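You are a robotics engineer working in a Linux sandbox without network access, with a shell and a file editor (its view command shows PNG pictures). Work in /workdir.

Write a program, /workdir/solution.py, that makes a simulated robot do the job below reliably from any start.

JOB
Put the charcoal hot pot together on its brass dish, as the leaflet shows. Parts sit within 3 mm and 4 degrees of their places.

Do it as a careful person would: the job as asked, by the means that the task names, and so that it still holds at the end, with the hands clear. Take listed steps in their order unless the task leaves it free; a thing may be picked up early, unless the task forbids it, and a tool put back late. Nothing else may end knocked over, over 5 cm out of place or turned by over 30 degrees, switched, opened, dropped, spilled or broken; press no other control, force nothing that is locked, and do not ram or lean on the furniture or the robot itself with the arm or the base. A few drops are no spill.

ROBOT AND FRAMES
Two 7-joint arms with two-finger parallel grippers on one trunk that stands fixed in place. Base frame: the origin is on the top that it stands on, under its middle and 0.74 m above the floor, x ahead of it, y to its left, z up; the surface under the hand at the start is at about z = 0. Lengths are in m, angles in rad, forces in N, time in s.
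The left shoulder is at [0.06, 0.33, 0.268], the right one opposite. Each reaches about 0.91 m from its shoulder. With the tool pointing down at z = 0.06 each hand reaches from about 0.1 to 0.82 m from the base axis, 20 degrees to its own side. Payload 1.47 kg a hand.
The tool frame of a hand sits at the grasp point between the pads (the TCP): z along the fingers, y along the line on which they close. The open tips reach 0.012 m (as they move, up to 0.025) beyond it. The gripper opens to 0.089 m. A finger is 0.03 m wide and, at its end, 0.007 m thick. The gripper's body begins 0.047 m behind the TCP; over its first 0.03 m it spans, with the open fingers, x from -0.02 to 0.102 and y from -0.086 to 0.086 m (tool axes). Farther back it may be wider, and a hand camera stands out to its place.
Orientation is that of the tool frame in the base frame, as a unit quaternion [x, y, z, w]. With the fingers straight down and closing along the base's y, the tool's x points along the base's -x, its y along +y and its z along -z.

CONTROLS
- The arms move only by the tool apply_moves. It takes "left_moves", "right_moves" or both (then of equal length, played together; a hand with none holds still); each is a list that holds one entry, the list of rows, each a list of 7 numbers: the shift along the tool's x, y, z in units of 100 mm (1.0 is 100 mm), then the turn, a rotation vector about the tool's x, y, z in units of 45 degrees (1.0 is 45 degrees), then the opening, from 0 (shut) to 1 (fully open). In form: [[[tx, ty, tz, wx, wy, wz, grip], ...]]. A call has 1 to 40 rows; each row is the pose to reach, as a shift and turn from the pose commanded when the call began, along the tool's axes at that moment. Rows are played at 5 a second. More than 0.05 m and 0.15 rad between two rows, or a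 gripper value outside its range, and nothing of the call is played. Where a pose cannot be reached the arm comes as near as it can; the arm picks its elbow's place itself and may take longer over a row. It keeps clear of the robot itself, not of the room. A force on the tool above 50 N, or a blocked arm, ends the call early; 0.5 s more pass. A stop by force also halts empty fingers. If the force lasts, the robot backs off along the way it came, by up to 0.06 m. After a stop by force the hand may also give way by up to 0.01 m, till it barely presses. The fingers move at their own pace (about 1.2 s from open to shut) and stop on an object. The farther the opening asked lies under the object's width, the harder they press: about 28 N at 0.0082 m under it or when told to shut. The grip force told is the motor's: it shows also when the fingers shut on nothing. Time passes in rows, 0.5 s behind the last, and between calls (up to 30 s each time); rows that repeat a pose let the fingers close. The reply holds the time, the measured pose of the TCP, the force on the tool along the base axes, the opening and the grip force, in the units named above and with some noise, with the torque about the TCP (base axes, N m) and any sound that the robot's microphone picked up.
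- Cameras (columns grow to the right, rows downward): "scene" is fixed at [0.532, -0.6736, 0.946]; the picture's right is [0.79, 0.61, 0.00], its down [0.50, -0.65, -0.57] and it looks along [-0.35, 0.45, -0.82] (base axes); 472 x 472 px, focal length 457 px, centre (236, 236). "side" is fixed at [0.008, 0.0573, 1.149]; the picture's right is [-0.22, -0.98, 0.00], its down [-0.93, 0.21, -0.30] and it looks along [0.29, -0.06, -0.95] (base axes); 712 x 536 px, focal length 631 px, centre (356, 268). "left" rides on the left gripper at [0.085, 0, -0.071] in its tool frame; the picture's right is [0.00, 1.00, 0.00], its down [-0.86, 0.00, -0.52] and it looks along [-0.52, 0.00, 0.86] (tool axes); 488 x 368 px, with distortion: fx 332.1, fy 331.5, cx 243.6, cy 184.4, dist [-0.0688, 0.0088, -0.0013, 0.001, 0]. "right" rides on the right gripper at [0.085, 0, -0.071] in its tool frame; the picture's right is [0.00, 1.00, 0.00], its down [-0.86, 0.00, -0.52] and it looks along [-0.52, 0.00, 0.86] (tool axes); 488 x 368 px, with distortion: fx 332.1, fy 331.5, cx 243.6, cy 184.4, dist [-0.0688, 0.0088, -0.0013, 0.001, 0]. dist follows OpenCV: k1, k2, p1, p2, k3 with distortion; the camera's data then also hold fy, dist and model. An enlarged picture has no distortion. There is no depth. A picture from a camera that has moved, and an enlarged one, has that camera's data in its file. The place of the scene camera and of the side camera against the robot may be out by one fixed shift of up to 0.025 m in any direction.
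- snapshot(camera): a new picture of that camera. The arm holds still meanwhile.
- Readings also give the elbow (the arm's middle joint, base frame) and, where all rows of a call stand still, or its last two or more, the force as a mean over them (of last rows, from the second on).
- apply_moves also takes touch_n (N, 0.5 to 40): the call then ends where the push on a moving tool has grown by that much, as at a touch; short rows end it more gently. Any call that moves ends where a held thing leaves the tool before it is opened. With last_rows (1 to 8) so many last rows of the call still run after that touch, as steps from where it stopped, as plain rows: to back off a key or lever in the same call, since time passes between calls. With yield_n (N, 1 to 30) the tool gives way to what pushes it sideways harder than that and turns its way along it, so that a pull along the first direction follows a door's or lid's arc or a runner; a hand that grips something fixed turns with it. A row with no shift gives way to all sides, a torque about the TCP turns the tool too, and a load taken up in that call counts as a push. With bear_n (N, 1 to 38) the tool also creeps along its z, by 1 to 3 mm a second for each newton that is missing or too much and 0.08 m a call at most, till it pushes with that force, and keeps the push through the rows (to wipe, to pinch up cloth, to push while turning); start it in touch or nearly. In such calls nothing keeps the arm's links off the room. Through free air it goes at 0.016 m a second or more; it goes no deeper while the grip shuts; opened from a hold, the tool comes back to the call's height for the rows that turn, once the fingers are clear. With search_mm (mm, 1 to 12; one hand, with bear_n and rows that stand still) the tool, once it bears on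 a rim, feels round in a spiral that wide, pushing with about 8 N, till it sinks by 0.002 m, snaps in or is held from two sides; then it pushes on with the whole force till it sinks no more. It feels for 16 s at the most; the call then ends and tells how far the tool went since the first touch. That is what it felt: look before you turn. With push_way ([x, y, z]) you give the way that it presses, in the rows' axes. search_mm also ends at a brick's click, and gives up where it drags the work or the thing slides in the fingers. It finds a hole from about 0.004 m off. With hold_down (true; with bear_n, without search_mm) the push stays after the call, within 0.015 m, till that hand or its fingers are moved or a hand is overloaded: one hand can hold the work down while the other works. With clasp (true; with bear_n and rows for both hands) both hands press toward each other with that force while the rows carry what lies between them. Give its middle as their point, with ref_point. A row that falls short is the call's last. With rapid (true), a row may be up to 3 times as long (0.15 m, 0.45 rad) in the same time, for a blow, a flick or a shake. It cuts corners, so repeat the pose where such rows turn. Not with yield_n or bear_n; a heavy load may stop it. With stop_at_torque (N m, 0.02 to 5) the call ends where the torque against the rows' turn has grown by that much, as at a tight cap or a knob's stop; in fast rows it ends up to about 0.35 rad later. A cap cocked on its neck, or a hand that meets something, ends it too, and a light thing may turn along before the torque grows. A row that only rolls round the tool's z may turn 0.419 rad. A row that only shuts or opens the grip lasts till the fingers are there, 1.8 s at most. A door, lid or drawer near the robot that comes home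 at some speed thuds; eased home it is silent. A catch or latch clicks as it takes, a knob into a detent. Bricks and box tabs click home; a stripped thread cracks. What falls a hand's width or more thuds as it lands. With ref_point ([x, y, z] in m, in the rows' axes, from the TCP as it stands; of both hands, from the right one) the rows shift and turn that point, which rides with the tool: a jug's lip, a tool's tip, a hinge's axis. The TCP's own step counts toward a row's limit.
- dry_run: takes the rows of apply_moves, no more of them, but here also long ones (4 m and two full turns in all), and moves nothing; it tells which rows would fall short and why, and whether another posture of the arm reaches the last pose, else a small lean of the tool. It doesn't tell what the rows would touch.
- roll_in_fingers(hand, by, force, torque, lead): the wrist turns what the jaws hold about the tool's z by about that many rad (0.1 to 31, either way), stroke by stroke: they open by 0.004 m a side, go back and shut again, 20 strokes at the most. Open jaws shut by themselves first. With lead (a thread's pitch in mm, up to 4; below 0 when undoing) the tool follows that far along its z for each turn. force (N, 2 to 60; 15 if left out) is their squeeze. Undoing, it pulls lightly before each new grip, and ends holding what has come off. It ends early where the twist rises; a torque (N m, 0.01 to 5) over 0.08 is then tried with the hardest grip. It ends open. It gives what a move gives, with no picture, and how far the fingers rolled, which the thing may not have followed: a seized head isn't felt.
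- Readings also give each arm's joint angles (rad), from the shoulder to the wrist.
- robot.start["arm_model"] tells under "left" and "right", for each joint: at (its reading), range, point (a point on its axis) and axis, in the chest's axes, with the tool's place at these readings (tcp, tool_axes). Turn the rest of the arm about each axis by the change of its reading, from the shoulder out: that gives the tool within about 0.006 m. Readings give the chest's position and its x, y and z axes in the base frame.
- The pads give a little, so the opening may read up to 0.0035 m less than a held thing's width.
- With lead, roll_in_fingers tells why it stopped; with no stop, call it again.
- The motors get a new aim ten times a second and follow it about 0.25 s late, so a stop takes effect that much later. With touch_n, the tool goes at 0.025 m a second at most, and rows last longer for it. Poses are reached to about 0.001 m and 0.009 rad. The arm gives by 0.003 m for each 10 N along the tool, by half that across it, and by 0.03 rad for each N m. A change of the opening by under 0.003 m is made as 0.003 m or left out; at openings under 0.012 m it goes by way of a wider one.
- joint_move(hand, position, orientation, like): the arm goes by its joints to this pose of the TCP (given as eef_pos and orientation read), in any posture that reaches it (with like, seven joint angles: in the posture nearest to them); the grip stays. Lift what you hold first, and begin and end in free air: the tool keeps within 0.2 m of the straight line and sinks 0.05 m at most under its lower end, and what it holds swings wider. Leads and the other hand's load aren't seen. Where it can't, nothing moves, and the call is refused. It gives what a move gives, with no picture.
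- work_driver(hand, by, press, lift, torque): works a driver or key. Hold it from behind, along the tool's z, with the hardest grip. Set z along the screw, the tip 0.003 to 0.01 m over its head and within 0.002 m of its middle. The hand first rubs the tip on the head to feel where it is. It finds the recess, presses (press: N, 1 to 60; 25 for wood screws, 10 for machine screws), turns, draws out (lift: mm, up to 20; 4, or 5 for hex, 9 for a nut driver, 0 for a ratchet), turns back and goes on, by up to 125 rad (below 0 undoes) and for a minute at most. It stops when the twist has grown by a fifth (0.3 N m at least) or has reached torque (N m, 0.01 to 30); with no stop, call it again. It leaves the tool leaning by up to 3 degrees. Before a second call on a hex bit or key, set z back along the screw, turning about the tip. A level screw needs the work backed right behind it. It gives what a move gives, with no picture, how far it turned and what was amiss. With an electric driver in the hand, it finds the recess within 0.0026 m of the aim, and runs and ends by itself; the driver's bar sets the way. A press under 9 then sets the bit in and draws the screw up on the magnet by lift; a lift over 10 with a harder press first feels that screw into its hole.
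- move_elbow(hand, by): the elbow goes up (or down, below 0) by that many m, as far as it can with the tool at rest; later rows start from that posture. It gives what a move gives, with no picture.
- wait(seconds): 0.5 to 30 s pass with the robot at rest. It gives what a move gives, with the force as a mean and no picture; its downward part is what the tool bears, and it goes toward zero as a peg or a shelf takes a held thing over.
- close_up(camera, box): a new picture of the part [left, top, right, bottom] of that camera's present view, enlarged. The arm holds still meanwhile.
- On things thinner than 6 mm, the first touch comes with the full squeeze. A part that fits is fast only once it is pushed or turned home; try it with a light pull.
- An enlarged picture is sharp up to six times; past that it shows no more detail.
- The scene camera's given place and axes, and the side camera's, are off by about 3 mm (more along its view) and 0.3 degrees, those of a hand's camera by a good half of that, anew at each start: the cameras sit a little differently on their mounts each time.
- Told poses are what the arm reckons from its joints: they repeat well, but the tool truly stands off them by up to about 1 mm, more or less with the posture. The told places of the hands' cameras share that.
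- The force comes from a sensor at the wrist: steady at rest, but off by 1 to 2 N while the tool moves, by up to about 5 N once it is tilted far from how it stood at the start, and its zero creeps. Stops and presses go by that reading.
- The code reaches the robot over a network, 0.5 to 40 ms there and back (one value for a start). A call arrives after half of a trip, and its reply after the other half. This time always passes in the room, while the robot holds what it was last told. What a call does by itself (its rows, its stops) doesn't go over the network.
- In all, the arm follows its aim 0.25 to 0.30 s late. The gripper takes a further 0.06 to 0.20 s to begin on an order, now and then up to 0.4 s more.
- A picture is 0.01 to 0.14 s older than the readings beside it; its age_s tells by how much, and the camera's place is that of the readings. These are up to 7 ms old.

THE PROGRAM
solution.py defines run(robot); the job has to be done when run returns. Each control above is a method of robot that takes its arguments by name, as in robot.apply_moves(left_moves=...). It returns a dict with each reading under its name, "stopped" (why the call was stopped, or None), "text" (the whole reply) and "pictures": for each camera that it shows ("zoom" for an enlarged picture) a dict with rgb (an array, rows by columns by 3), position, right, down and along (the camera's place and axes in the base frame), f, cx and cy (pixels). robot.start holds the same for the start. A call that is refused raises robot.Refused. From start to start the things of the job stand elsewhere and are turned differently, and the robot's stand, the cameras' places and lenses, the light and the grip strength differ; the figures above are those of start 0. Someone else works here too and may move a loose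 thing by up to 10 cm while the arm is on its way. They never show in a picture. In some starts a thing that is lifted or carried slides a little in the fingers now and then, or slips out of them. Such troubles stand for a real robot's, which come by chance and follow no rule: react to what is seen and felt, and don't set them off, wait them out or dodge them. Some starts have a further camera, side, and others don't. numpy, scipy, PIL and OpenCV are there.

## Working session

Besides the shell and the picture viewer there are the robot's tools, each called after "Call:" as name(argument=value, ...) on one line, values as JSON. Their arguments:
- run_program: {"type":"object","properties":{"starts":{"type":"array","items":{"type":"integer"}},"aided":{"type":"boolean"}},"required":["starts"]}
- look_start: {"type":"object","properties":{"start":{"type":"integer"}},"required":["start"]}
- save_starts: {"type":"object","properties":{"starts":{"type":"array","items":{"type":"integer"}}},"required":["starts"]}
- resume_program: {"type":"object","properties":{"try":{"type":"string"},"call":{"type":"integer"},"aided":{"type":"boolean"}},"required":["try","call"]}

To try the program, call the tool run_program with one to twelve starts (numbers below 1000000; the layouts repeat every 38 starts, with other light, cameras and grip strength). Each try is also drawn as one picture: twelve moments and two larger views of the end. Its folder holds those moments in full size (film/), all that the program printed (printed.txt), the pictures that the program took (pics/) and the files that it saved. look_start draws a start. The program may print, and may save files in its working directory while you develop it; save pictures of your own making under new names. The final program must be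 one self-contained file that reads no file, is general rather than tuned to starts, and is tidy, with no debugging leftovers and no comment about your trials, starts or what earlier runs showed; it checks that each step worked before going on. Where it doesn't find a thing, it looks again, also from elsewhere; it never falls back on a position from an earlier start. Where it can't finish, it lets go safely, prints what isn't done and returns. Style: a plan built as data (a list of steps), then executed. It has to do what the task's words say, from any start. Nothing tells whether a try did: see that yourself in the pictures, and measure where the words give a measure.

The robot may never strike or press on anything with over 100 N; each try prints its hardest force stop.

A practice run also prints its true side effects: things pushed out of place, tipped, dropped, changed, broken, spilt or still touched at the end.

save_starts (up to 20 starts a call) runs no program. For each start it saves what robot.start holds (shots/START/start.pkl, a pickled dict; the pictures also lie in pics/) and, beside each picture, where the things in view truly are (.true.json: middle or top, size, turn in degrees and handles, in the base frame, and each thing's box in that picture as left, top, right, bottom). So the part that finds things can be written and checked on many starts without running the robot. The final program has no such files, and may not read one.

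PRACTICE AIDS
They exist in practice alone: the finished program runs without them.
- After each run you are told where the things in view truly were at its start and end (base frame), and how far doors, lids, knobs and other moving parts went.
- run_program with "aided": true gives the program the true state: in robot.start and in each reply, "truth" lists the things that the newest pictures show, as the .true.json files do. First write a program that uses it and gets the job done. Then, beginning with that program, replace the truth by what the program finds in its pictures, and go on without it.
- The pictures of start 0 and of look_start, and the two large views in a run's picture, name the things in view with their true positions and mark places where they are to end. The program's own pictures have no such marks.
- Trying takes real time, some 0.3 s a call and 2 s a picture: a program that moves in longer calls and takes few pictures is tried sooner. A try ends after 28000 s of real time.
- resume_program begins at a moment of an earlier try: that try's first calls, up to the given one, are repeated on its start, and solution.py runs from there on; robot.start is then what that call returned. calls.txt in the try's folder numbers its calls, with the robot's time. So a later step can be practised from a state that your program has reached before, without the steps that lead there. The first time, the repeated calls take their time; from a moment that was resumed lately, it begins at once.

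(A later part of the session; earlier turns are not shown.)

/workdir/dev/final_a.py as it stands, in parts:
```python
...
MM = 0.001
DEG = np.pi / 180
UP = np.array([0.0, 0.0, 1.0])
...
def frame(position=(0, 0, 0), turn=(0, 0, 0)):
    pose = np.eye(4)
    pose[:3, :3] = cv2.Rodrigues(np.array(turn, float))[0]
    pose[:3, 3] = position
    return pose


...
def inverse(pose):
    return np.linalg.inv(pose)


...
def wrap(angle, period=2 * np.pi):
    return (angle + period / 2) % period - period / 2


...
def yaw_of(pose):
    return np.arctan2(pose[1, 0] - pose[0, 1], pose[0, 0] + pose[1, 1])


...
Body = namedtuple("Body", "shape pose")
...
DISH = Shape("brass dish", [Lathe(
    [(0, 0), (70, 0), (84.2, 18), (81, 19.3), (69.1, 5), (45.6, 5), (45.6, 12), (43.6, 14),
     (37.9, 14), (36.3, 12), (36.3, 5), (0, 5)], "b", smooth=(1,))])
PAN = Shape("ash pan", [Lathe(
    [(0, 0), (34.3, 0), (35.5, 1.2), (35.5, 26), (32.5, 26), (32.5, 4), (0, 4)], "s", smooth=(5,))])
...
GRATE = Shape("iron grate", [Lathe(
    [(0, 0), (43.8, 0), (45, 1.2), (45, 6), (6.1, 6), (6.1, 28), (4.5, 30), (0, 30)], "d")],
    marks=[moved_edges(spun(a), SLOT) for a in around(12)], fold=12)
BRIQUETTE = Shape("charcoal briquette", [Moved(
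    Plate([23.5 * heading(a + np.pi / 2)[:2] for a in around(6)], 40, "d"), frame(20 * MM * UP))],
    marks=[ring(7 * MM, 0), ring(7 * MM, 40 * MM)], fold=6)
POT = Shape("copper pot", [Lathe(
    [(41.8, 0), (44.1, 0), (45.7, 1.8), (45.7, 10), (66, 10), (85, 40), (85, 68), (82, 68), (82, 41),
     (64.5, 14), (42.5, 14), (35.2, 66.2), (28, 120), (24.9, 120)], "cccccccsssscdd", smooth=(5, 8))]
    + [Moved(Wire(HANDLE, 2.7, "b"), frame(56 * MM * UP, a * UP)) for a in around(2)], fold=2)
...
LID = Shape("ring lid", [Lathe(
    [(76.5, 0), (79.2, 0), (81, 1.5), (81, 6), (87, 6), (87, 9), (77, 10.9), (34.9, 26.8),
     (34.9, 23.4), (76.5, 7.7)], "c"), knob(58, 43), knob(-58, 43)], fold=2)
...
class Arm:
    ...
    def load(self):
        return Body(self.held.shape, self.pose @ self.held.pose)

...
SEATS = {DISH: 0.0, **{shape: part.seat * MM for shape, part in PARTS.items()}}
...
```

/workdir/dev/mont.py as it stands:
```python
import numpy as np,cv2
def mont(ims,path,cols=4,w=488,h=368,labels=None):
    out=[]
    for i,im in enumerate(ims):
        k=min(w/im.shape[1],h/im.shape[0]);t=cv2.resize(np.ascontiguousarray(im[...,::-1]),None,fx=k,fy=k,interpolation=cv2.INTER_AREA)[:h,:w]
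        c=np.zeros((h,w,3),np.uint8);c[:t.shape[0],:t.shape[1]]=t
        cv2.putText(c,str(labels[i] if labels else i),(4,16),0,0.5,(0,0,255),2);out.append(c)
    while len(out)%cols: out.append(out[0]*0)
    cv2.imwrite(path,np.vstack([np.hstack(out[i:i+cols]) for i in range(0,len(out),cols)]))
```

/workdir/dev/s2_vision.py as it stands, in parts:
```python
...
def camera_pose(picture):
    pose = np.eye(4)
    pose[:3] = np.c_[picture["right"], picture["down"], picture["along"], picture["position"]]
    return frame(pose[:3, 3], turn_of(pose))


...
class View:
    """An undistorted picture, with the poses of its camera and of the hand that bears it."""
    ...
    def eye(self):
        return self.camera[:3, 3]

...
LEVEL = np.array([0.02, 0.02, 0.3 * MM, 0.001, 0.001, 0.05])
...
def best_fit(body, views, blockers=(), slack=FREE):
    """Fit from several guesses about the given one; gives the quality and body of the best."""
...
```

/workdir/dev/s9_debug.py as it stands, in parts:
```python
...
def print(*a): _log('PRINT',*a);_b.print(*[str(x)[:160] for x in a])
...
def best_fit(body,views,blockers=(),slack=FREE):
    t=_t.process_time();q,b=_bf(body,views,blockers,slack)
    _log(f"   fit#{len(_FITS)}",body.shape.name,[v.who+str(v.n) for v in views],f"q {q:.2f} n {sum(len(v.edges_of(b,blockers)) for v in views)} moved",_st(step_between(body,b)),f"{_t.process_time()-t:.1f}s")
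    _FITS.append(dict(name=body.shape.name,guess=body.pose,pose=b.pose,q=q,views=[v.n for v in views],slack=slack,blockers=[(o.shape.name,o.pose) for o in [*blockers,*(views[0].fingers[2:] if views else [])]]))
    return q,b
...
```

Call:
run_program(starts=[26,27,28,29,30,31,32,33,34,35,36,37], aided=false)

```text
start 26: the program ran to its end; ended at 884 s after 443 calls; force stops 0; side effects: none; picture: runs/032_start26/film.png
truly, at the start (base frame, m): brass dish middle [0.357, -0.123, 0.01], turned -83.0 degrees; ash pan middle [0.188, 0.009, 0.02], turned 45.0 degrees; brass fire stand middle [0.209, 0.229, 0.041], turned 90.0 degrees; iron grate middle [0.24, -0.332, 0.025], turned -117.0 degrees; charcoal briquette middle [0.374, 0.058, 0.03], turned 2.0 degrees; copper hot pot middle [0.479, 0.239, 0.07], turned 49.0 degrees; broth divider middle [0.201, -0.554, 0.029], turned -76.0 degrees; copper ring lid middle [0.503, -0.511, 0.032], turned 169.0 degrees; chimney pipe middle [0.45, 0.044, 0.036], turned -89.0 degrees; damper cap middle [0.443, -0.319, 0.027], turned -96.0 degrees; white board middle [0.363, 0.158, 0.005], turned -89.0 degrees; cream board middle [0.349, -0.47, 0.005], turned -89.0 degrees; hot pot leaflet middle [0.638, -0.17, 0.133], turned -90.0 degrees
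truly, at the end (base frame, m): brass dish middle [0.357, -0.123, 0.01], turned -83.0 degrees; ash pan middle [0.357, -0.123, 0.018], turned 44.0 degrees; brass fire stand middle [0.358, -0.123, 0.036], turned 30.0 degrees; charcoal briquette middle [0.357, -0.123, 0.071], turned -30.0 degrees; copper hot pot middle [0.356, -0.123, 0.117], turned 30.0 degrees; broth divider middle [0.348, -0.107, 0.094], turned 30.0 degrees; copper ring lid middle [0.357, -0.124, 0.141], turned 29.0 degrees; chimney pipe middle [0.357, -0.123, 0.191], turned -120.0 degrees; damper cap middle [0.357, -0.123, 0.227], turned -66.0 degrees; cream board middle [0.349, -0.47, 0.005], turned -89.0 degrees; white board middle [0.363, 0.158, 0.005], turned -89.0 degrees; bamboo tray middle [0.528, 0.5, 0.011], turned -90.0 degrees
fit the ring lid: the right hand was stopped in row 10 (right hand): the held thing left the tool; the commanded pose is now the measured one
The hot pot is put together.

start 27: the program ran to its end; ended at 767 s after 409 calls; force stops 0; side effects: none; picture: runs/032_start27/film.png
truly, at the start (base frame, m): brass dish middle [0.389, -0.066, 0.01], turned 123.0 degrees; ash pan middle [0.176, 0.107, 0.019], turned 153.0 degrees; brass fire stand middle [0.191, 0.296, 0.041], turned -167.0 degrees; iron grate middle [0.19, -0.253, 0.024], turned 74.0 degrees; charcoal briquette middle [0.396, 0.138, 0.03], turned 81.0 degrees; copper hot pot middle [0.483, 0.345, 0.07], turned 93.0 degrees; broth divider middle [0.212, -0.463, 0.031], turned -118.0 degrees; copper ring lid middle [0.463, -0.428, 0.032], turned 172.0 degrees; chimney pipe middle [0.476, 0.159, 0.036], turned -8.0 degrees; damper cap middle [0.313, -0.283, 0.027],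 turned 16.0 degrees; white board middle [0.342, 0.261, 0.005], turned -83.0 degrees; cream board middle [0.354, -0.377, 0.005], turned -91.0 degrees; hot pot leaflet middle [0.652, -0.064, 0.133], turned -90.0 degrees
truly, at the end (base frame, m): brass dish middle [0.389, -0.066, 0.01], turned 123.0 degrees; ash pan middle [0.389, -0.067, 0.018], turned 152.0 degrees; brass fire stand middle [0.388, -0.067, 0.036], turned 132.0 degrees; iron grate middle [0.388, -0.067, 0.06], turned 102.0 degrees; charcoal briquette middle [0.388, -0.066, 0.071], turned 71.0 degrees; copper hot pot middle [0.389, -0.067, 0.117], turned -49.0 degrees; broth divider middle [0.406, -0.073, 0.094], turned -109.0 degrees; copper ring lid middle [0.388, -0.067, 0.141], turned -49.0 degrees; chimney pipe middle [0.388, -0.067, 0.191], turned -27.0 degrees; damper cap middle [0.388, -0.067, 0.227], turned 59.0 degrees; white board middle [0.342, 0.261, 0.005], turned -83.0 degrees; cream board middle [0.354, -0.377, 0.005], turned -91.0 degrees; bamboo tray middle [0.528, 0.6, 0.011], turned -90.0 degrees
The hot pot is put together.

start 28: the program ran to its end; ended at 779 s after 404 calls; force stops 0; side effects: none; picture: runs/032_start28/film.png
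truly, at the start (base frame, m): brass dish middle [0.357, -0.089, 0.01], turned -63.0 degrees; ash pan middle [0.172, 0.108, 0.018], turned 48.0 degrees; brass fire stand middle [0.211, 0.298, 0.041], turned -14.0 degrees; iron grate middle [0.218, -0.296, 0.025], turned 17.0 degrees; charcoal briquette middle [0.318, 0.134, 0.03], turned -23.0 degrees; copper hot pot middle [0.492, 0.342, 0.07], turned 71.0 degrees; broth divider middle [0.195, -0.529, 0.028], turned 148.0 degrees; copper ring lid middle [0.463, -0.507, 0.032], turned -57.0 degrees; chimney pipe middle [0.414, 0.076, 0.033], turned -145.0 degrees; damper cap middle [0.396, -0.267, 0.027], turned -147.0 degrees; white board middle [0.364, 0.25, 0.005], turned -90.0 degrees; hot pot leaflet middle [0.641, -0.051, 0.133], turned -91.0 degrees; cream board middle [0.344, -0.405, 0.005], turned -98.0 degrees
truly, at the end (base frame, m): brass dish middle [0.357, -0.089, 0.01], turned -63.0 degrees; ash pan middle [0.357, -0.088, 0.018], turned 76.0 degrees; brass fire stand middle [0.357, -0.089, 0.036], turned -45.0 degrees; iron grate middle [0.357, -0.089, 0.06], turned 45.0 degrees; charcoal briquette middle [0.357, -0.088, 0.071], turned -45.0 degrees; copper hot pot middle [0.357, -0.089, 0.117], turned -45.0 degrees; broth divider middle [0.362, -0.106, 0.094], turned -165.0 degrees; copper ring lid middle [0.357, -0.089, 0.141], turned 135.0 degrees; chimney pipe middle [0.357, -0.089, 0.191], turned 88.0 degrees; damper cap middle [0.357, -0.088, 0.227], turned -138.0 degrees; white board middle [0.364, 0.25, 0.005], turned -90.0 degrees; cream board middle [0.344, -0.405, 0.005], turned -98.0 degrees; bamboo tray middle [0.528, 0.6, 0.011], turned -90.0 degrees
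The hot pot is put together.

start 29: the program ran to its end; ended at 755 s after 403 calls; force stops 0; side effects: none; picture: runs/032_start29/film.png
truly, at the start (base frame, m): brass dish middle [0.389, -0.156, 0.01], turned -176.0 degrees; ash pan middle [0.204, 0.038, 0.023], turned -41.0 degrees; brass fire stand middle [0.167, 0.171, 0.037], turned -13.0 degrees; iron grate middle [0.228, -0.373, 0.025], turned -104.0 degrees; charcoal briquette middle [0.346, -0.022, 0.027], turned -140.0 degrees; copper hot pot middle [0.472, 0.213, 0.07], turned -160.0 degrees; broth divider middle [0.198, -0.592, 0.029], turned -48.0 degrees; copper ring lid middle [0.531, -0.49, 0.031], turned 3.0 degrees; chimney pipe middle [0.436, -0.023, 0.033], turned -159.0 degrees; damper cap middle [0.48, -0.342, 0.027], turned -39.0 degrees; hot pot leaflet middle [0.65, -0.162, 0.133], turned -91.0 degrees; cream board middle [0.363, -0.48, 0.005], turned -90.0 degrees; white board middle [0.359, 0.15, 0.005], turned -89.0 degrees
truly, at the end (base frame, m): brass dish middle [0.389, -0.156, 0.01], turned -176.0 degrees; ash pan middle [0.389, -0.156, 0.018], turned -36.0 degrees; brass fire stand middle [0.388, -0.156, 0.036], turned -72.0 degrees; iron grate middle [0.388, -0.156, 0.06], turned -72.0 degrees; copper hot pot middle [0.389, -0.157, 0.117], turned -73.0 degrees; broth divider middle [0.406, -0.15, 0.094], turned -72.0 degrees; copper ring lid middle [0.389, -0.157, 0.141], turned 107.0 degrees; chimney pipe middle [0.389, -0.156, 0.191], turned 166.0 degrees; damper cap middle [0.389, -0.156, 0.227], turned -21.0 degrees; cream board middle [0.363, -0.48, 0.005], turned -90.0 degrees; white board middle [0.359, 0.15, 0.005], turned -89.0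 degrees; bamboo tray middle [0.528, 0.5, 0.011], turned -90.0 degrees
The hot pot is put together.

start 30: the program ran to its end; ended at 727 s after 388 calls; force stops 0; side effects: none; picture: runs/032_start30/film.png
truly, at the start (base frame, m): brass dish middle [0.315, 0.14, 0.01], turned -20.0 degrees; ash pan middle [0.208, 0.391, 0.023], turned -48.0 degrees; brass fire stand middle [0.209, 0.52, 0.041], turned 109.0 degrees; iron grate middle [0.215, -0.048, 0.025], turned 10.0 degrees; charcoal briquette middle [0.37, 0.314, 0.03], turned -5.0 degrees; copper hot pot middle [0.45, 0.539, 0.07], turned -66.0 degrees; broth divider middle [0.259, -0.378, 0.026], turned 160.0 degrees; copper ring lid middle [0.489, -0.283, 0.029], turned -114.0 degrees; chimney pipe middle [0.467, 0.35, 0.036], turned -107.0 degrees; damper cap middle [0.332, -0.032, 0.027], turned 5.0 degrees; white board middle [0.359, 0.439, 0.005], turned -92.0 degrees; hot pot leaflet middle [0.643, 0.155, 0.133], turned -91.0 degrees; cream board middle [0.342, -0.177, 0.005], turned -83.0 degrees; bamboo tray middle [0.528, 0.8, 0.011], turned -90.0 degrees
truly, at the end (base frame, m): brass dish middle [0.315, 0.14, 0.01], turned -20.0 degrees; ash pan middle [0.316, 0.139, 0.018], turned -138.0 degrees; brass fire stand middle [0.316, 0.14, 0.036], turned 20.0 degrees; iron grate middle [0.316, 0.139, 0.06], turned -10.0 degrees; charcoal briquette middle [0.315, 0.14, 0.071], turned -40.0 degrees; copper hot pot middle [0.316, 0.14, 0.117], turned -160.0 degrees; broth divider middle [0.333, 0.136, 0.094], turned -100.0 degrees; copper ring lid middle [0.316, 0.139, 0.141], turned 20.0 degrees; chimney pipe middle [0.316, 0.14, 0.191], turned -147.0 degrees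; damper cap middle [0.316, 0.141, 0.227], turned 25.0 degrees; cream board middle [0.342, -0.177, 0.005], turned -83.0 degrees; white board middle [0.359, 0.439, 0.005], turned -92.0 degrees; bamboo tray middle [0.528, 0.8, 0.011], turned -90.0 degrees
The hot pot is put together.

start 31: the program ran to its end; ended at 744 s after 400 calls; force stops 0; side effects: none; picture: runs/032_start31/film.png
truly, at the start (base frame, m): brass dish middle [0.351, 0.039, 0.01], turned 178.0 degrees; ash pan middle [0.237, 0.279, 0.023], turned -84.0 degrees; brass fire stand middle [0.189, 0.41, 0.041], turned -110.0 degrees; iron grate middle [0.209, -0.153, 0.025], turned 81.0 degrees; charcoal briquette middle [0.368, 0.256, 0.03], turned -150.0 degrees; copper hot pot middle [0.407, 0.431, 0.07], turned -154.0 degrees; broth divider middle [0.239, -0.357, 0.033], turned 1.0 degrees; copper ring lid middle [0.463, -0.351, 0.032], turned -25.0 degrees; chimney pipe middle [0.46, 0.24, 0.036], turned 48.0 degrees; damper cap middle [0.337, -0.189, 0.027], turned 5.0 degrees; hot pot leaflet middle [0.63, 0.063, 0.133], turned -88.0 degrees; white board middle [0.316, 0.346, 0.005], turned -78.0 degrees; cream board middle [0.348, -0.272, 0.005], turned -90.0 degrees
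truly, at the end (base frame, m): brass dish middle [0.351, 0.04, 0.01], turned 178.0 degrees; ash pan middle [0.351, 0.04, 0.018], turned -114.0 degrees; brass fire stand middle [0.352, 0.04, 0.036], turned 161.0 degrees; iron grate middle [0.351, 0.04, 0.06], turned 71.0 degrees; charcoal briquette middle [0.352, 0.04, 0.071], turned -139.0 degrees; copper hot pot middle [0.351, 0.041, 0.117], turned 161.0 degrees; broth divider middle [0.345, 0.023, 0.094], turned 161.0 degrees; copper ring lid middle [0.351, 0.04, 0.141], turned -19.0 degrees; chimney pipe middle [0.35, 0.041, 0.191], turned -1.0 degrees; damper cap middle [0.351, 0.041, 0.227], turned 18.0 degrees; cream board middle [0.348, -0.272, 0.005], turned -90.0 degrees; white board middle [0.316, 0.346, 0.005], turned -78.0 degrees; bamboo tray middle [0.528, 0.7, 0.011], turned -90.0 degrees
The hot pot is put together.

start 32: the program ran to its end; ended at 826 s after 431 calls; force stops 0; side effects: none; picture: runs/032_start32/film.png
truly, at the start (base frame, m): brass dish middle [0.339, 0.037, 0.01], turned 175.0 degrees; ash pan middle [0.212, 0.206, 0.023], turned 20.0 degrees; brass fire stand middle [0.185, 0.427, 0.039], turned -145.0 degrees; iron grate middle [0.204, -0.17, 0.025], turned 51.0 degrees; charcoal briquette middle [0.339, 0.225, 0.03], turned -92.0 degrees; copper hot pot middle [0.457, 0.444, 0.07], turned 154.0 degrees; broth divider middle [0.286, -0.408, 0.031], turned -64.0 degrees; copper ring lid middle [0.491, -0.35, 0.032], turned -175.0 degrees; chimney pipe middle [0.419, 0.207, 0.036], turned 173.0 degrees; damper cap middle [0.32, -0.151, 0.027], turned 86.0 degrees; hot pot leaflet middle [0.638, 0.03, 0.133], turned -90.0 degrees; white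 board middle [0.358, 0.345, 0.005], turned -92.0 degrees; cream board middle [0.357, -0.283, 0.005], turned -91.0 degrees; bamboo tray middle [0.528, 0.7, 0.011], turned -90.0 degrees
truly, at the end (base frame, m): brass dish middle [0.339, 0.037, 0.01], turned 175.0 degrees; brass fire stand middle [0.338, 0.037, 0.036], turned 152.0 degrees; iron grate middle [0.339, 0.038, 0.06], turned 62.0 degrees; copper hot pot middle [0.339, 0.036, 0.117], turned -28.0 degrees; broth divider middle [0.33, 0.02, 0.094], turned 152.0 degrees; copper ring lid middle [0.339, 0.036, 0.141], turned -28.0 degrees; chimney pipe middle [0.339, 0.037, 0.191], turned 146.0 degrees; damper cap middle [0.338, 0.037, 0.227], turned 116.0 degrees; cream board middle [0.357, -0.283, 0.005], turned -91.0 degrees; white board middle [0.358, 0.345, 0.005], turned -92.0 degrees; bamboo tray middle [0.528, 0.7, 0.011], turned -90.0 degrees
fit the copper pot: the copper pot does not sit in its place
The hot pot is put together.

start 33: the program ran to its end; ended at 763 s after 403 calls; force stops 0; side effects: none; picture: runs/032_start33/film.png
truly, at the start (base frame, m): brass dish middle [0.416, 0.033, 0.01], turned -74.0 degrees; ash pan middle [0.212, 0.206, 0.023], turned -29.0 degrees; brass fire stand middle [0.23, 0.445, 0.041], turned 5.0 degrees; iron grate middle [0.155, -0.214, 0.021], turned 108.0 degrees; charcoal briquette middle [0.342, 0.252, 0.03], turned -155.0 degrees; copper hot pot middle [0.503, 0.429, 0.07], turned 89.0 degrees; broth divider middle [0.233, -0.381, 0.031], turned -96.0 degrees; copper ring lid middle [0.419, -0.406, 0.032], turned -175.0 degrees; chimney pipe middle [0.46, 0.257, 0.036], turned -123.0 degrees; damper cap middle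 [0.411, -0.137, 0.024], turned -76.0 degrees; hot pot leaflet middle [0.639, 0.045, 0.133], turned -92.0 degrees; white board middle [0.361, 0.338, 0.005], turned -90.0 degrees; cream board middle [0.353, -0.309, 0.005], turned -87.0 degrees
truly, at the end (base frame, m): brass dish middle [0.416, 0.033, 0.01], turned -74.0 degrees; ash pan middle [0.416, 0.033, 0.018], turned -29.0 degrees; brass fire stand middle [0.416, 0.033, 0.036], turned -55.0 degrees; iron grate middle [0.416, 0.033, 0.06], turned 96.0 degrees; charcoal briquette middle [0.416, 0.033, 0.071], turned -175.0 degrees; copper hot pot middle [0.416, 0.033, 0.117], turned 126.0 degrees; broth divider middle [0.418, 0.015, 0.094], turned -174.0 degrees; copper ring lid middle [0.417, 0.033, 0.141], turned -54.0 degrees; chimney pipe middle [0.416, 0.034, 0.191], turned -146.0 degrees; damper cap middle [0.416, 0.034, 0.227], turned -18.0 degrees; cream board middle [0.353, -0.309, 0.005], turned -87.0 degrees; white board middle [0.361, 0.338, 0.005], turned -90.0 degrees; bamboo tray middle [0.528, 0.7, 0.011], turned -90.0 degrees
The hot pot is put together.

start 34: the program ran to its end; ended at 1234 s after 626 calls; force stops 0; side effects: none; picture: runs/032_start34/film.png
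truly, at the start (base frame, m): brass dish middle [0.399, -0.182, 0.01], turned -81.0 degrees; ash pan middle [0.2, 0.125, 0.023], turned 142.0 degrees; brass fire stand middle [0.23, 0.255, 0.041], turned 60.0 degrees; iron grate middle [0.175, -0.391, 0.021], turned -180.0 degrees; charcoal briquette middle [0.363, 0.022, 0.03], turned -82.0 degrees; copper hot pot middle [0.493, 0.205, 0.07], turned -86.0 degrees; broth divider middle [0.169, -0.545, 0.031], turned -38.0 degrees; copper ring lid middle [0.475, -0.551, 0.032], turned 83.0 degrees; chimney pipe middle [0.444, -0.074, 0.026], turned 6.0 degrees; damper cap middle [0.417, -0.332, 0.027], turned 73.0 degrees; hot pot leaflet middle [0.638, -0.17, 0.133], turned -90.0 degrees; cream board middle [0.352, -0.484, 0.005], turned -95.0 degrees; white board middle [0.341, 0.154, 0.005], turned -95.0 degrees
truly, at the end (base frame, m): brass dish middle [0.399, -0.182, 0.01], turned -81.0 degrees; ash pan middle [0.399, -0.182, 0.018], turned 143.0 degrees; brass fire stand middle [0.399, -0.182, 0.036], turned -1.0 degrees; iron grate middle [0.399, -0.183, 0.06], turned -91.0 degrees; charcoal briquette middle [0.399, -0.182, 0.071], turned -62.0 degrees; copper hot pot middle [0.399, -0.181, 0.117], turned 179.0 degrees; broth divider middle [0.4, -0.163, 0.094], turned -2.0 degrees; copper ring lid middle [0.399, -0.182, 0.141], turned -2.0 degrees; chimney pipe middle [0.399, -0.181, 0.191], turned 23.0 degrees; damper cap middle [0.399, -0.181, 0.227], turned 132.0 degrees; white board middle [0.341, 0.154, 0.005], turned -95.0 degrees; cream board middle [0.352, -0.484, 0.005], turned -95.0 degrees; bamboo tray middle [0.528, 0.5, 0.011], turned -90.0 degrees
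make room round the dish: the left hand fell short
fit the iron grate: the right hand was stopped in row 12 (right hand): the held thing left the tool; the commanded pose is now the measured one
fit the broth divider: the right hand was stopped in row 4 (right hand): the held thing left the tool; the commanded pose is now the measured one
fit the chimney pipe: the chimney pipe has moved
The hot pot is put together.

start 35: the program ran to its end; ended at 1031 s after 547 calls; force stops 0; side effects: none; picture: runs/032_start35/film.png
truly, at the start (base frame, m): brass dish middle [0.328, -0.19, 0.01], turned 51.0 degrees; ash pan middle [0.233, -0.013, 0.023], turned 163.0 degrees; brass fire stand middle [0.232, 0.184, 0.041], turned -45.0 degrees; iron grate middle [0.19, -0.425, 0.025], turned 61.0 degrees; charcoal briquette middle [0.369, 0.015, 0.03], turned 131.0 degrees; copper hot pot middle [0.427, 0.217, 0.07], turned -103.0 degrees; broth divider middle [0.149, -0.598, 0.029], turned -119.0 degrees; copper ring lid middle [0.418, -0.584, 0.032], turned 109.0 degrees; chimney pipe middle [0.473, 0.009, 0.036], turned -170.0 degrees; damper cap middle [0.413, -0.369, 0.027], turned 65.0 degrees; white board middle [0.349, 0.14, 0.005], turned -87.0 degrees; cream board middle [0.322, -0.496, 0.005], turned -85.0 degrees; hot pot leaflet middle [0.652, -0.149, 0.133], turned -90.0 degrees
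truly, at the end (base frame, m): brass dish middle [0.328, -0.19, 0.01], turned 51.0 degrees; ash pan middle [0.328, -0.19, 0.018], turned 163.0 degrees; brass fire stand middle [0.328, -0.19, 0.036], turned -76.0 degrees; iron grate middle [0.328, -0.19, 0.06], turned 104.0 degrees; charcoal briquette middle [0.329, -0.19, 0.071], turned 104.0 degrees; copper hot pot middle [0.328, -0.19, 0.117], turned -76.0 degrees; broth divider middle [0.316, -0.177, 0.094], turned 43.0 degrees; copper ring lid middle [0.328, -0.19, 0.141], turned 103.0 degrees; chimney pipe middle [0.328, -0.191, 0.191], turned 168.0 degrees; damper cap middle [0.327, -0.191, 0.227], turned 108.0 degrees; white board middle [0.349, 0.14, 0.005], turned -87.0 degrees; cream board middle [0.322, -0.496, 0.005], turned -85.0 degrees; bamboo tray middle [0.528, 0.5, 0.011], turned -90.0 degrees
fit the chimney pipe: the ring lid does not sit in its place
fit the chimney pipe: neither hand has a way to take the ring lid as it lies
The hot pot is put together.

start 36: the program ran to its end; ended at 985 s after 510 calls; force stops 0; side effects: none; picture: runs/032_start36/film.png
truly, at the start (base frame, m): brass dish middle [0.397, 0.002, 0.01], turned -78.0 degrees; ash pan middle [0.257, 0.173, 0.022], turned 23.0 degrees; brass fire stand middle [0.186, 0.413, 0.039], turned 43.0 degrees; iron grate middle [0.157, -0.182, 0.021], turned 167.0 degrees; charcoal briquette middle [0.344, 0.257, 0.03], turned -79.0 degrees; copper hot pot middle [0.509, 0.355, 0.07], turned 1.0 degrees; broth divider middle [0.245, -0.363, 0.033], turned -96.0 degrees; copper ring lid middle [0.525, -0.373, 0.031], turned -56.0 degrees; chimney pipe middle [0.481, 0.183, 0.036], turned 32.0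 degrees; damper cap middle [0.385, -0.176, 0.027], turned 114.0 degrees; hot pot leaflet middle [0.636, 0.036, 0.133], turned -90.0 degrees; white board middle [0.363, 0.34, 0.005], turned -90.0 degrees; cream board middle [0.353, -0.317, 0.005], turned -86.0 degrees
truly, at the end (base frame, m): brass dish middle [0.397, 0.002, 0.01], turned -78.0 degrees; ash pan middle [0.397, 0.002, 0.018], turned 59.0 degrees; brass fire stand middle [0.397, 0.002, 0.036], turned -19.0 degrees; iron grate middle [0.397, 0.003, 0.06], turned 160.0 degrees; charcoal briquette middle [0.397, 0.004, 0.071], turned -79.0 degrees; copper hot pot middle [0.398, 0.002, 0.117], turned 160.0 degrees; broth divider middle [0.41, -0.011, 0.094], turned -140.0 degrees; copper ring lid middle [0.398, 0.002, 0.141], turned -19.0 degrees; chimney pipe middle [0.398, 0.003, 0.191], turned 13.0 degrees; damper cap middle [0.398, 0.004, 0.227], turned 123.0 degrees; white board middle [0.363, 0.34, 0.005], turned -90.0 degrees; cream board middle [0.353, -0.317, 0.005], turned -86.0 degrees; bamboo tray middle [0.528, 0.7, 0.011], turned -90.0 degrees
fit the ring lid: the ring lid does not sit in its place
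fit the ring lid: neither hand has a way to take the ring lid as it lies
The hot pot is put together.

start 37: the program ran to its end; ended at 722 s after 388 calls; force stops 0; side effects: none; picture: runs/032_start37/film.png
truly, at the start (base frame, m): brass dish middle [0.365, 0.046, 0.01], turned 53.0 degrees; ash pan middle [0.209, 0.24, 0.023], turned 135.0 degrees; brass fire stand middle [0.24, 0.447, 0.041], turned 118.0 degrees; iron grate middle [0.168, -0.212, 0.021], turned -165.0 degrees; charcoal briquette middle [0.337, 0.222, 0.03], turned -90.0 degrees; copper hot pot middle [0.434, 0.396, 0.07], turned 81.0 degrees; broth divider middle [0.262, -0.428, 0.028], turned -131.0 degrees; copper ring lid middle [0.493, -0.405, 0.029], turned -115.0 degrees; chimney pipe middle [0.437, 0.228, 0.036], turned -90.0 degrees; damper cap middle [0.322, -0.195, 0.027], turned 109.0 degrees; hot pot leaflet middle [0.645, 0.037, 0.133], turned -89.0 degrees; white board middle [0.352, 0.342, 0.005], turned -90.0 degrees; cream board middle [0.363, -0.28, 0.005], turned -90.0 degrees; bamboo tray middle [0.528, 0.7, 0.011], turned -90.0 degrees
truly, at the end (base frame, m): brass dish middle [0.365, 0.046, 0.01], turned 53.0 degrees; ash pan middle [0.365, 0.046, 0.018], turned 135.0 degrees; brass fire stand middle [0.365, 0.046, 0.036], turned 118.0 degrees; iron grate middle [0.365, 0.046, 0.06], turned -152.0 degrees; charcoal briquette middle [0.365, 0.046, 0.071], turned -123.0 degrees; copper hot pot middle [0.365, 0.046, 0.117], turned 118.0 degrees; broth divider middle [0.38, 0.036, 0.094], turned -122.0 degrees; copper ring lid middle [0.365, 0.045, 0.141], turned -62.0 degrees; chimney pipe middle [0.365, 0.046, 0.191], turned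 -121.0 degrees; damper cap middle [0.365, 0.047, 0.227], turned 136.0 degrees; cream board middle [0.363, -0.28, 0.005], turned -90.0 degrees; white board middle [0.352, 0.342, 0.005], turned -90.0 degrees; bamboo tray middle [0.528, 0.7, 0.011], turned -90.0 degrees
The hot pot is put together.
```

```bash
cd /workdir/dev && cat > chk32.py <<'EOF'
import numpy as np
N='dish pan stand grate briq pot div lid pipe cap'.split();Z=dict(zip(N,(10,18,36,60,71,117,94,141,191,227)));F=dict(grate=30,briq=60,pot=180,div=120,lid=180)
D={
26:[(357,-123,10,-83),(357,-123,18,44),(358,-123,36,30),None,(357,-123,71,-30),(356,-123,117,30),(348,-107,94,30),(357,-124,141,29),(357,-123,191,0),(357,-123,227,0)],
27:[(389,-66,10,0),(389,-67,18,0),(388,-67,36,132),(388,-67,60,102),(388,-66,71,71),(389,-67,117,-49),(406,-73,94,-109),(388,-67,141,-49),(388,-67,191,0),(388,-67,227,0)],
28:[(357,-89,10,0),(357,-88,18,0),(357,-89,36,-45),(357,-89,60,45),(357,-88,71,-45),(357,-89,117,-45),(362,-106,94,-165),(357,-89,141,135),(357,-89,191,0),(357,-88,227,0)],
29:[(389,-156,10,0),(389,-156,18,0),(388,-156,36,-72),(388,-156,60,-72),None,(389,-157,117,-73),(406,-150,94,-72),(389,-157,141,107),(389,-156,191,0),(389,-156,227,0)],
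30:[(315,140,10,0),(316,139,18,0),(316,140,36,20),(316,139,60,-10),(315,140,71,-40),(316,140,117,-160),(333,136,94,-100),(316,139,141,20),(316,140,191,0),(316,141,227,0)],
31:[(351,40,10,0),(351,40,18,0),(352,40,36,161),(351,40,60,71),(352,40,71,-139),(351,41,117,161),(345,23,94,161),(351,40,141,-19),(350,41,191,0),(351,41,227,0)],
32:[(339,37,10,0),None,(338,37,36,152),(339,38,60,62),None,(339,36,117,-28),(330,20,94,152),(339,36,141,-28),(339,37,191,0),(338,37,227,0)],
33:[(416,33,10,0),(416,33,18,0),(416,33,36,-55),(416,33,60,96),(416,33,71,-175),(416,33,117,126),(418,15,94,-174),(417,33,141,-54),(416,34,191,0),(416,34,227,0)],
34:[(399,-182,10,0),(399,-182,18,0),(399,-182,36,-1),(399,-183,60,-91),(399,-182,71,-62),(399,-181,117,179),(400,-163,94,-2),(399,-182,141,-2),(399,-181,191,0),(399,-181,227,0)],
35:[(328,-190,10,0),(328,-190,18,0),(328,-190,36,-76),(328,-190,60,104),(329,-190,71,104),(328,-190,117,-76),(316,-177,94,43),(328,-190,141,103),(328,-191,191,0),(327,-191,227,0)],
36:[(397,2,10,0),(397,2,18,0),(397,2,36,-19),(397,3,60,160),(397,4,71,-79),(398,2,117,160),(410,-11,94,-140),(398,2,141,-19),(398,3,191,0),(398,4,227,0)],
37:[(365,46,10,0),(365,46,18,0),(365,46,36,118),(365,46,60,-152),(365,46,71,-123),(365,46,117,118),(380,36,94,-122),(365,45,141,-62),(365,46,191,0),(365,47,227,0)]}
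for s,r in D.items():
    P=dict(zip(N,r));d=np.array(P['dish'][:2]);off=[];ang=[]
    for n,p in P.items():
        if p is None: continue
        xy=np.array(p[:2],float)
        if n=='div': a=np.radians(p[3]);xy-=18.3*np.array([-np.sin(a),np.cos(a)])
        off.append(np.hypot(np.linalg.norm(xy-d),p[2]-Z[n]))
        if n in F: ang.append(abs((p[3]-P['stand'][3]+F[n]/2)%F[n]-F[n]/2))
    print(s,f'worst {max(off):.1f} mm {max(ang):.0f} deg','not listed:',[n for n in N if P[n] is None])
EOF
python chk32.py; cmp /workdir/solution.py /workdir/runs/032_start26/solution.py && echo same file; ls /workdir/runs/032_start32/pics | head -5; ls /workdir/runs/032_start32/pics | wc -l; cat /workdir/runs/032_start3[456]/printed.txt
```

```text
26 worst 1.0 mm 1 deg not listed: ['grate']
27 worst 1.4 mm 1 deg not listed: []
28 worst 1.0 mm 0 deg not listed: []
29 worst 1.0 mm 1 deg not listed: ['briq']
30 worst 1.4 mm 0 deg not listed: []
31 worst 1.4 mm 0 deg not listed: []
32 worst 1.0 mm 0 deg not listed: ['pan', 'briq']
33 worst 1.0 mm 1 deg not listed: []
34 worst 1.0 mm 1 deg not listed: []
35 worst 1.4 mm 1 deg not listed: []
36 worst 2.2 mm 1 deg not listed: []
37 worst 1.0 mm 1 deg not listed: []
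same file
000_left.json
000_left.png
000_right.json
000_right.png
000_scene.json
258
make room round the dish: the left hand fell short
fit the iron grate: the right hand was stopped in row 12 (right hand): the held thing left the tool; the commanded pose is now the measured one
fit the broth divider: the right hand was stopped in row 4 (right hand): the held thing left the tool; the commanded pose is now the measured one
fit the chimney pipe: the chimney pipe has moved
The hot pot is put together.
fit the chimney pipe: the ring lid does not sit in its place
fit the chimney pipe: neither hand has a way to take the ring lid as it lies
The hot pot is put together.
fit the ring lid: the ring lid does not sit in its place
fit the ring lid: neither hand has a way to take the ring lid as it lies
The hot pot is put together.
```

View /workdir/runs/032_start34/film.png

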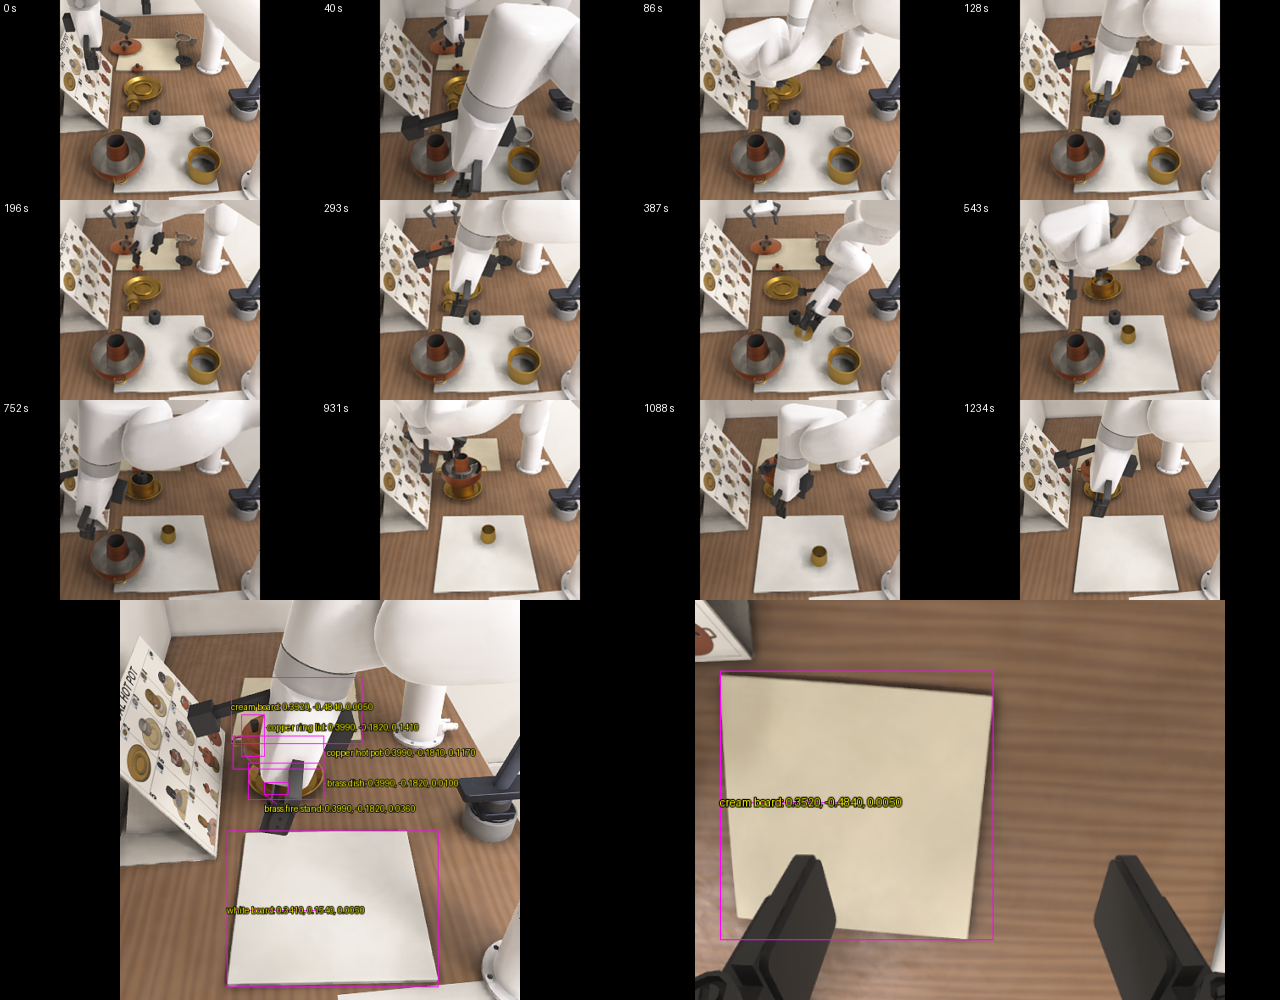

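View /workdir/runs/032_start35/film.png

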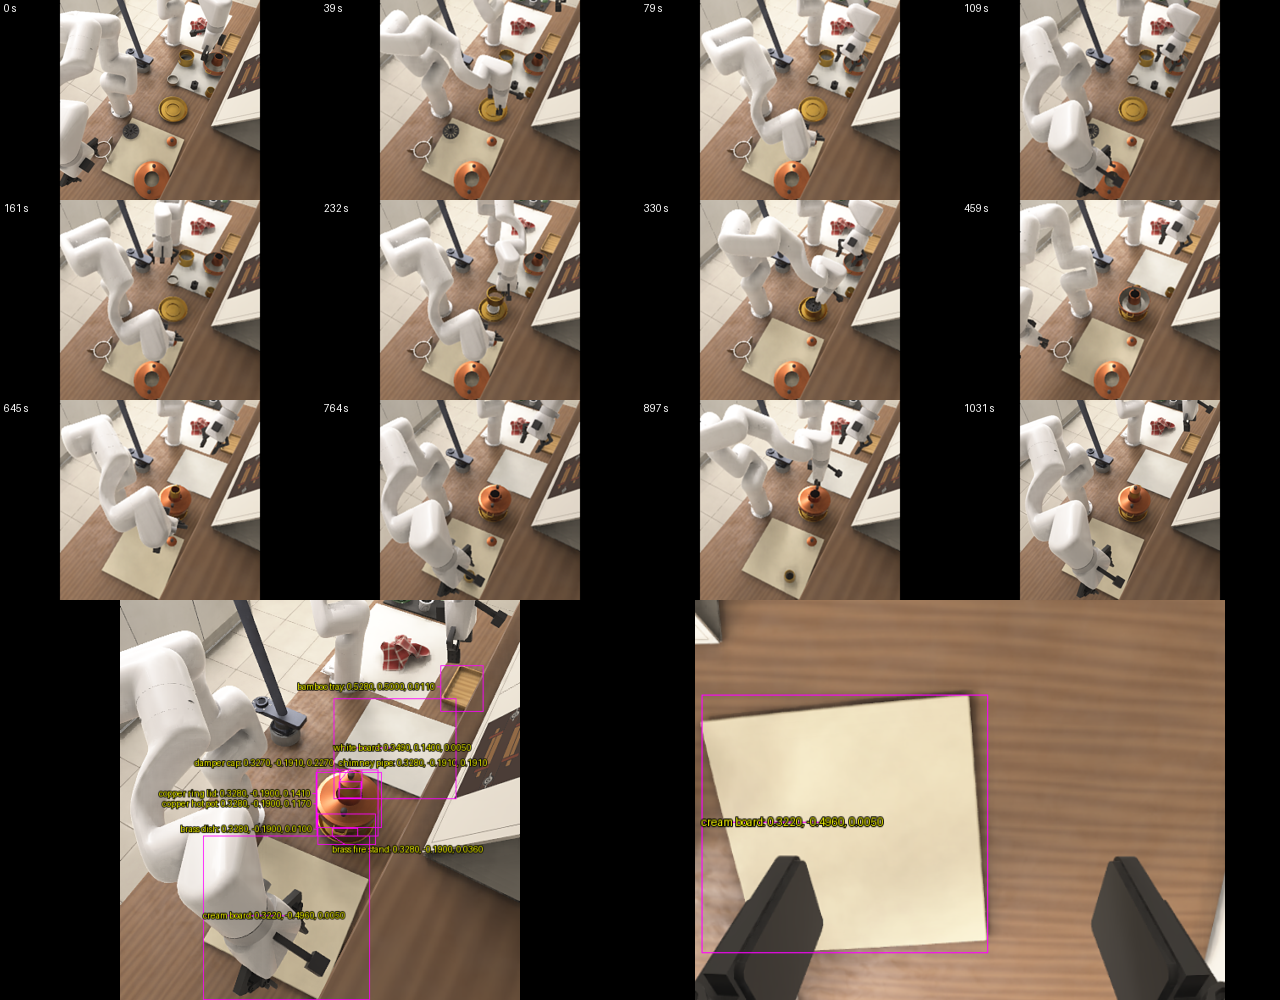

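```bash
cd /workdir/runs && ls 032_start32/pics | grep png | tr '\n' ' ' | cut -c1-600; echo; cat 032_start32/pics/$(ls 032_start32/pics | grep zoom.json | head -1); python - <<'EOF'
import cv2,glob,numpy as np
rows=[]
for s in (26,29,32):
    fs=sorted(glob.glob(f'032_start{s}/pics/*zoom*.png'))
    ims=[]
    for k in list(range(62,70)):
        im=cv2.resize(cv2.imread(fs[k]),(240,181));cv2.putText(im,f'{s}:{k}',(3,14),0,.5,(255,255,255),1);ims.append(im)
    rows.append(np.hstack(ims))
cv2.imwrite('/tmp/hid.png',np.vstack(rows))
EOF
```

```text
000_left.png 000_right.png 000_scene.png 000_side.png 005_zoom.png 008_zoom.png 010_zoom.png 019_zoom.png 021_zoom.png 024_zoom.png 029_zoom.png 032_zoom.png 042_zoom.png 047_zoom.png 052_zoom.png 061_zoom.png 066_zoom.png 071_zoom.png 078_zoom.png 080_zoom.png 084_zoom.png 086_zoom.png 089_zoom.png 091_zoom.png 096_zoom.png 105_zoom.png 108_zoom.png 112_zoom.png 116_zoom.png 119_zoom.png 120_zoom.png 130_zoom.png 131_zoom.png 132_zoom.png 136_zoom.png 140_zoom.png 146_zoom.png 151_zoom.png 154_zoom.png 155_zoom.png 159_zoom.png 160_zoom.png 170_zoom.png 171_zoom.png 179_zoom.png 183_zoom.png 

{"position": [0.4147, 0.3311, 0.367], "right": [0.9446, 0.3105, 0.1063], "down": [0.2076, -0.816, 0.5394], "along": [0.2542, -0.4875, -0.8353], "f": 312.4, "cx": 244.3, "cy": 185.7, "age_s": 0.053}
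```

View /tmp/hid.png

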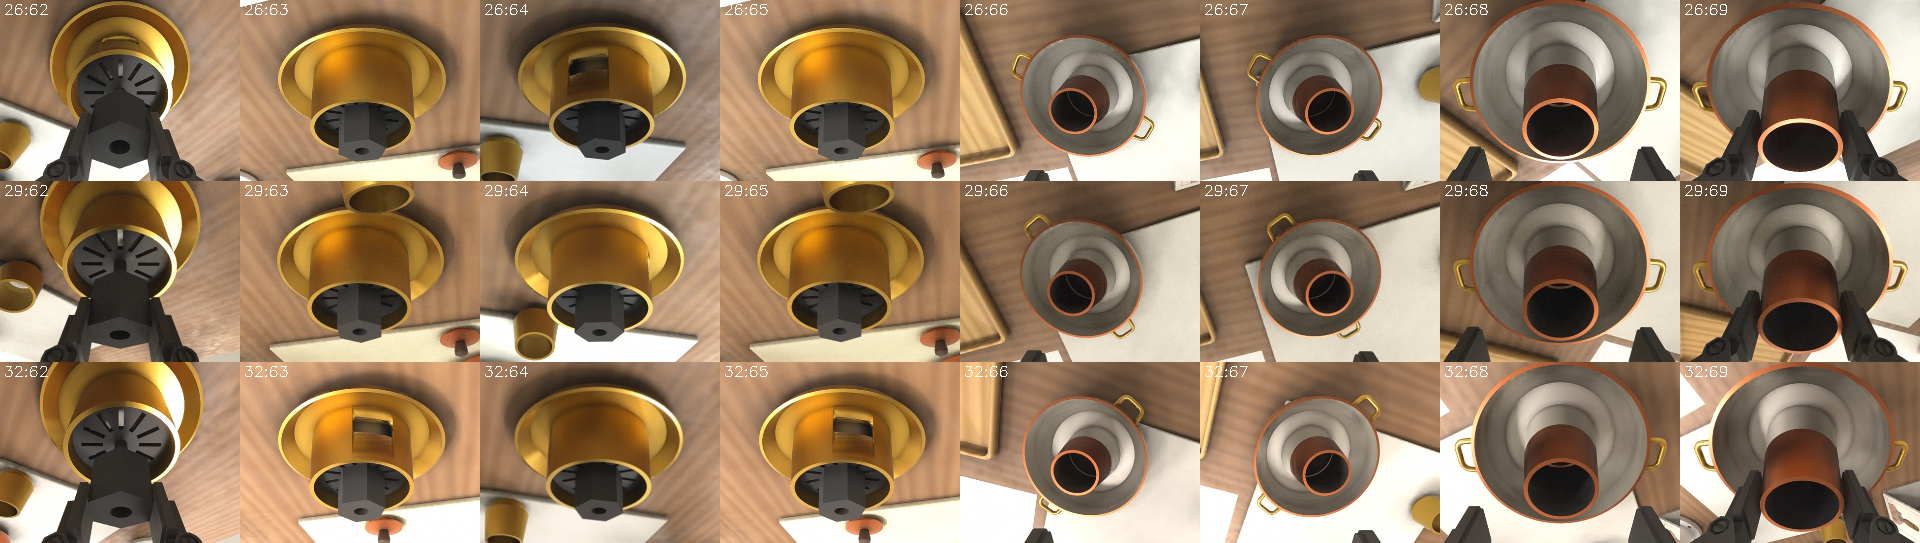

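```bash
cd /workdir/dev && cat > e3.py <<'EOF'
from lib import *
def pv(s,k):
    f=sorted(glob.glob(f'/workdir/runs/032_start{s}/pics/*zoom.png'))[k];d=json.load(open(f[:-3]+'json'));d['rgb']=cv2.imread(f)[...,::-1].copy()
    c=camera_pose(d);m=np.eye(4);m[:3]=np.c_[[0,1,0],[-.856,0,-.517],[-.517,0,.856],[.085,0,-.071]]
    return View(d,c,c@inverse(m),.089)
T={26:(357,-123,30),29:(389,-156,-72),32:(339,37,152),35:(328,-190,-76),36:(397,2,-19)}
def meas(s,k,shape,upto):
    x,y,a=T[s];B={p:Body(p,frame((x*MM,y*MM,SEATS[p]),a*DEG*UP)) for p in list(SEATS)[:list(SEATS).index(upto)+1]}
    v=pv(s,k);o=lambda p:[b for q,b in B.items() if q is not p]
    qd,d=best_fit(B[DISH],[v],o(DISH),LEVEL);q,b=best_fit(B[shape],[v],o(shape),LEVEL)
    if q>.45 and qd>.45: print(s,k,shape.name,f'q {q:.2f}',((b.pose-d.pose)[:2,3]*1000).round(1),round(wrap(yaw_of(b.pose)/DEG-a,360),1),flush=True)
m=sys.argv[1]
if m=='a':
    for s,shape in ((26,GRATE),(29,BRIQUETTE),(32,BRIQUETTE)):
        for k in (63,64): meas(s,k,shape,BRIQUETTE)
    for k in (27,28): meas(32,k,PAN,PAN)
if m=='b':
    for k in range(74,80): meas(32,k,POT,POT)
if m=='c':
    for k in range(100,114): meas(35,k,LID,LID)
if m=='d':
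    for k in range(100,106): meas(36,k,LID,LID)
EOF
(for m in a b c d; do python e3.py $m > /tmp/e3_$m.txt 2>&1 & done; wait); cat /tmp/e3_?.txt; cd ../runs; python - <<'EOF'
import cv2,glob,numpy as np
rows=[]
for s,a in ((32,70),(35,96),(35,104),(36,96)):
    fs=sorted(glob.glob(f'032_start{s}/pics/*zoom*.png'))
    ims=[]
    for k in range(a,a+8):
        im=cv2.resize(cv2.imread(fs[k]),(240,181));cv2.putText(im,f'{s}:{k}',(3,14),0,.5,(255,255,255),1);ims.append(im)
    rows.append(np.hstack(ims))
cv2.imwrite('/tmp/hid2.png',np.vstack(rows))
EOF
```

```text
26 63 iron grate q 0.61 [-0.4 -1.2] 0.2
26 64 iron grate q 0.64 [ 0.6 -3.7] 0.2
29 63 charcoal briquette q 0.70 [-0.6  0.3] -0.1
29 64 charcoal briquette q 0.64 [-0.4  0.8] 0.1
32 63 charcoal briquette q 0.66 [0.  2.4] -0.2
32 64 charcoal briquette q 0.56 [-0.1 -1.6] -0.2
32 27 ash pan q 0.64 [1.2 1.7] 0.0
32 28 ash pan q 0.66 [ 1.  -2.5] -0.0
32 76 copper pot q 0.71 [-0.5 -1. ] -0.2
32 77 copper pot q 0.60 [-0.3  1.3] 0.0
32 78 copper pot q 0.61 [-0.2 -0.4] -0.2
32 79 copper pot q 0.74 [ 0.2 -0.1] 0.2
35 101 ring lid q 0.63 [0.1 0. ] -0.8
36 102 ring lid q 0.73 [ 0.7 -1.9] -0.6
36 103 ring lid q 0.69 [ 0.6 -2. ] -0.9
36 104 ring lid q 0.72 [ 0.7 -2. ] -0.6
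```

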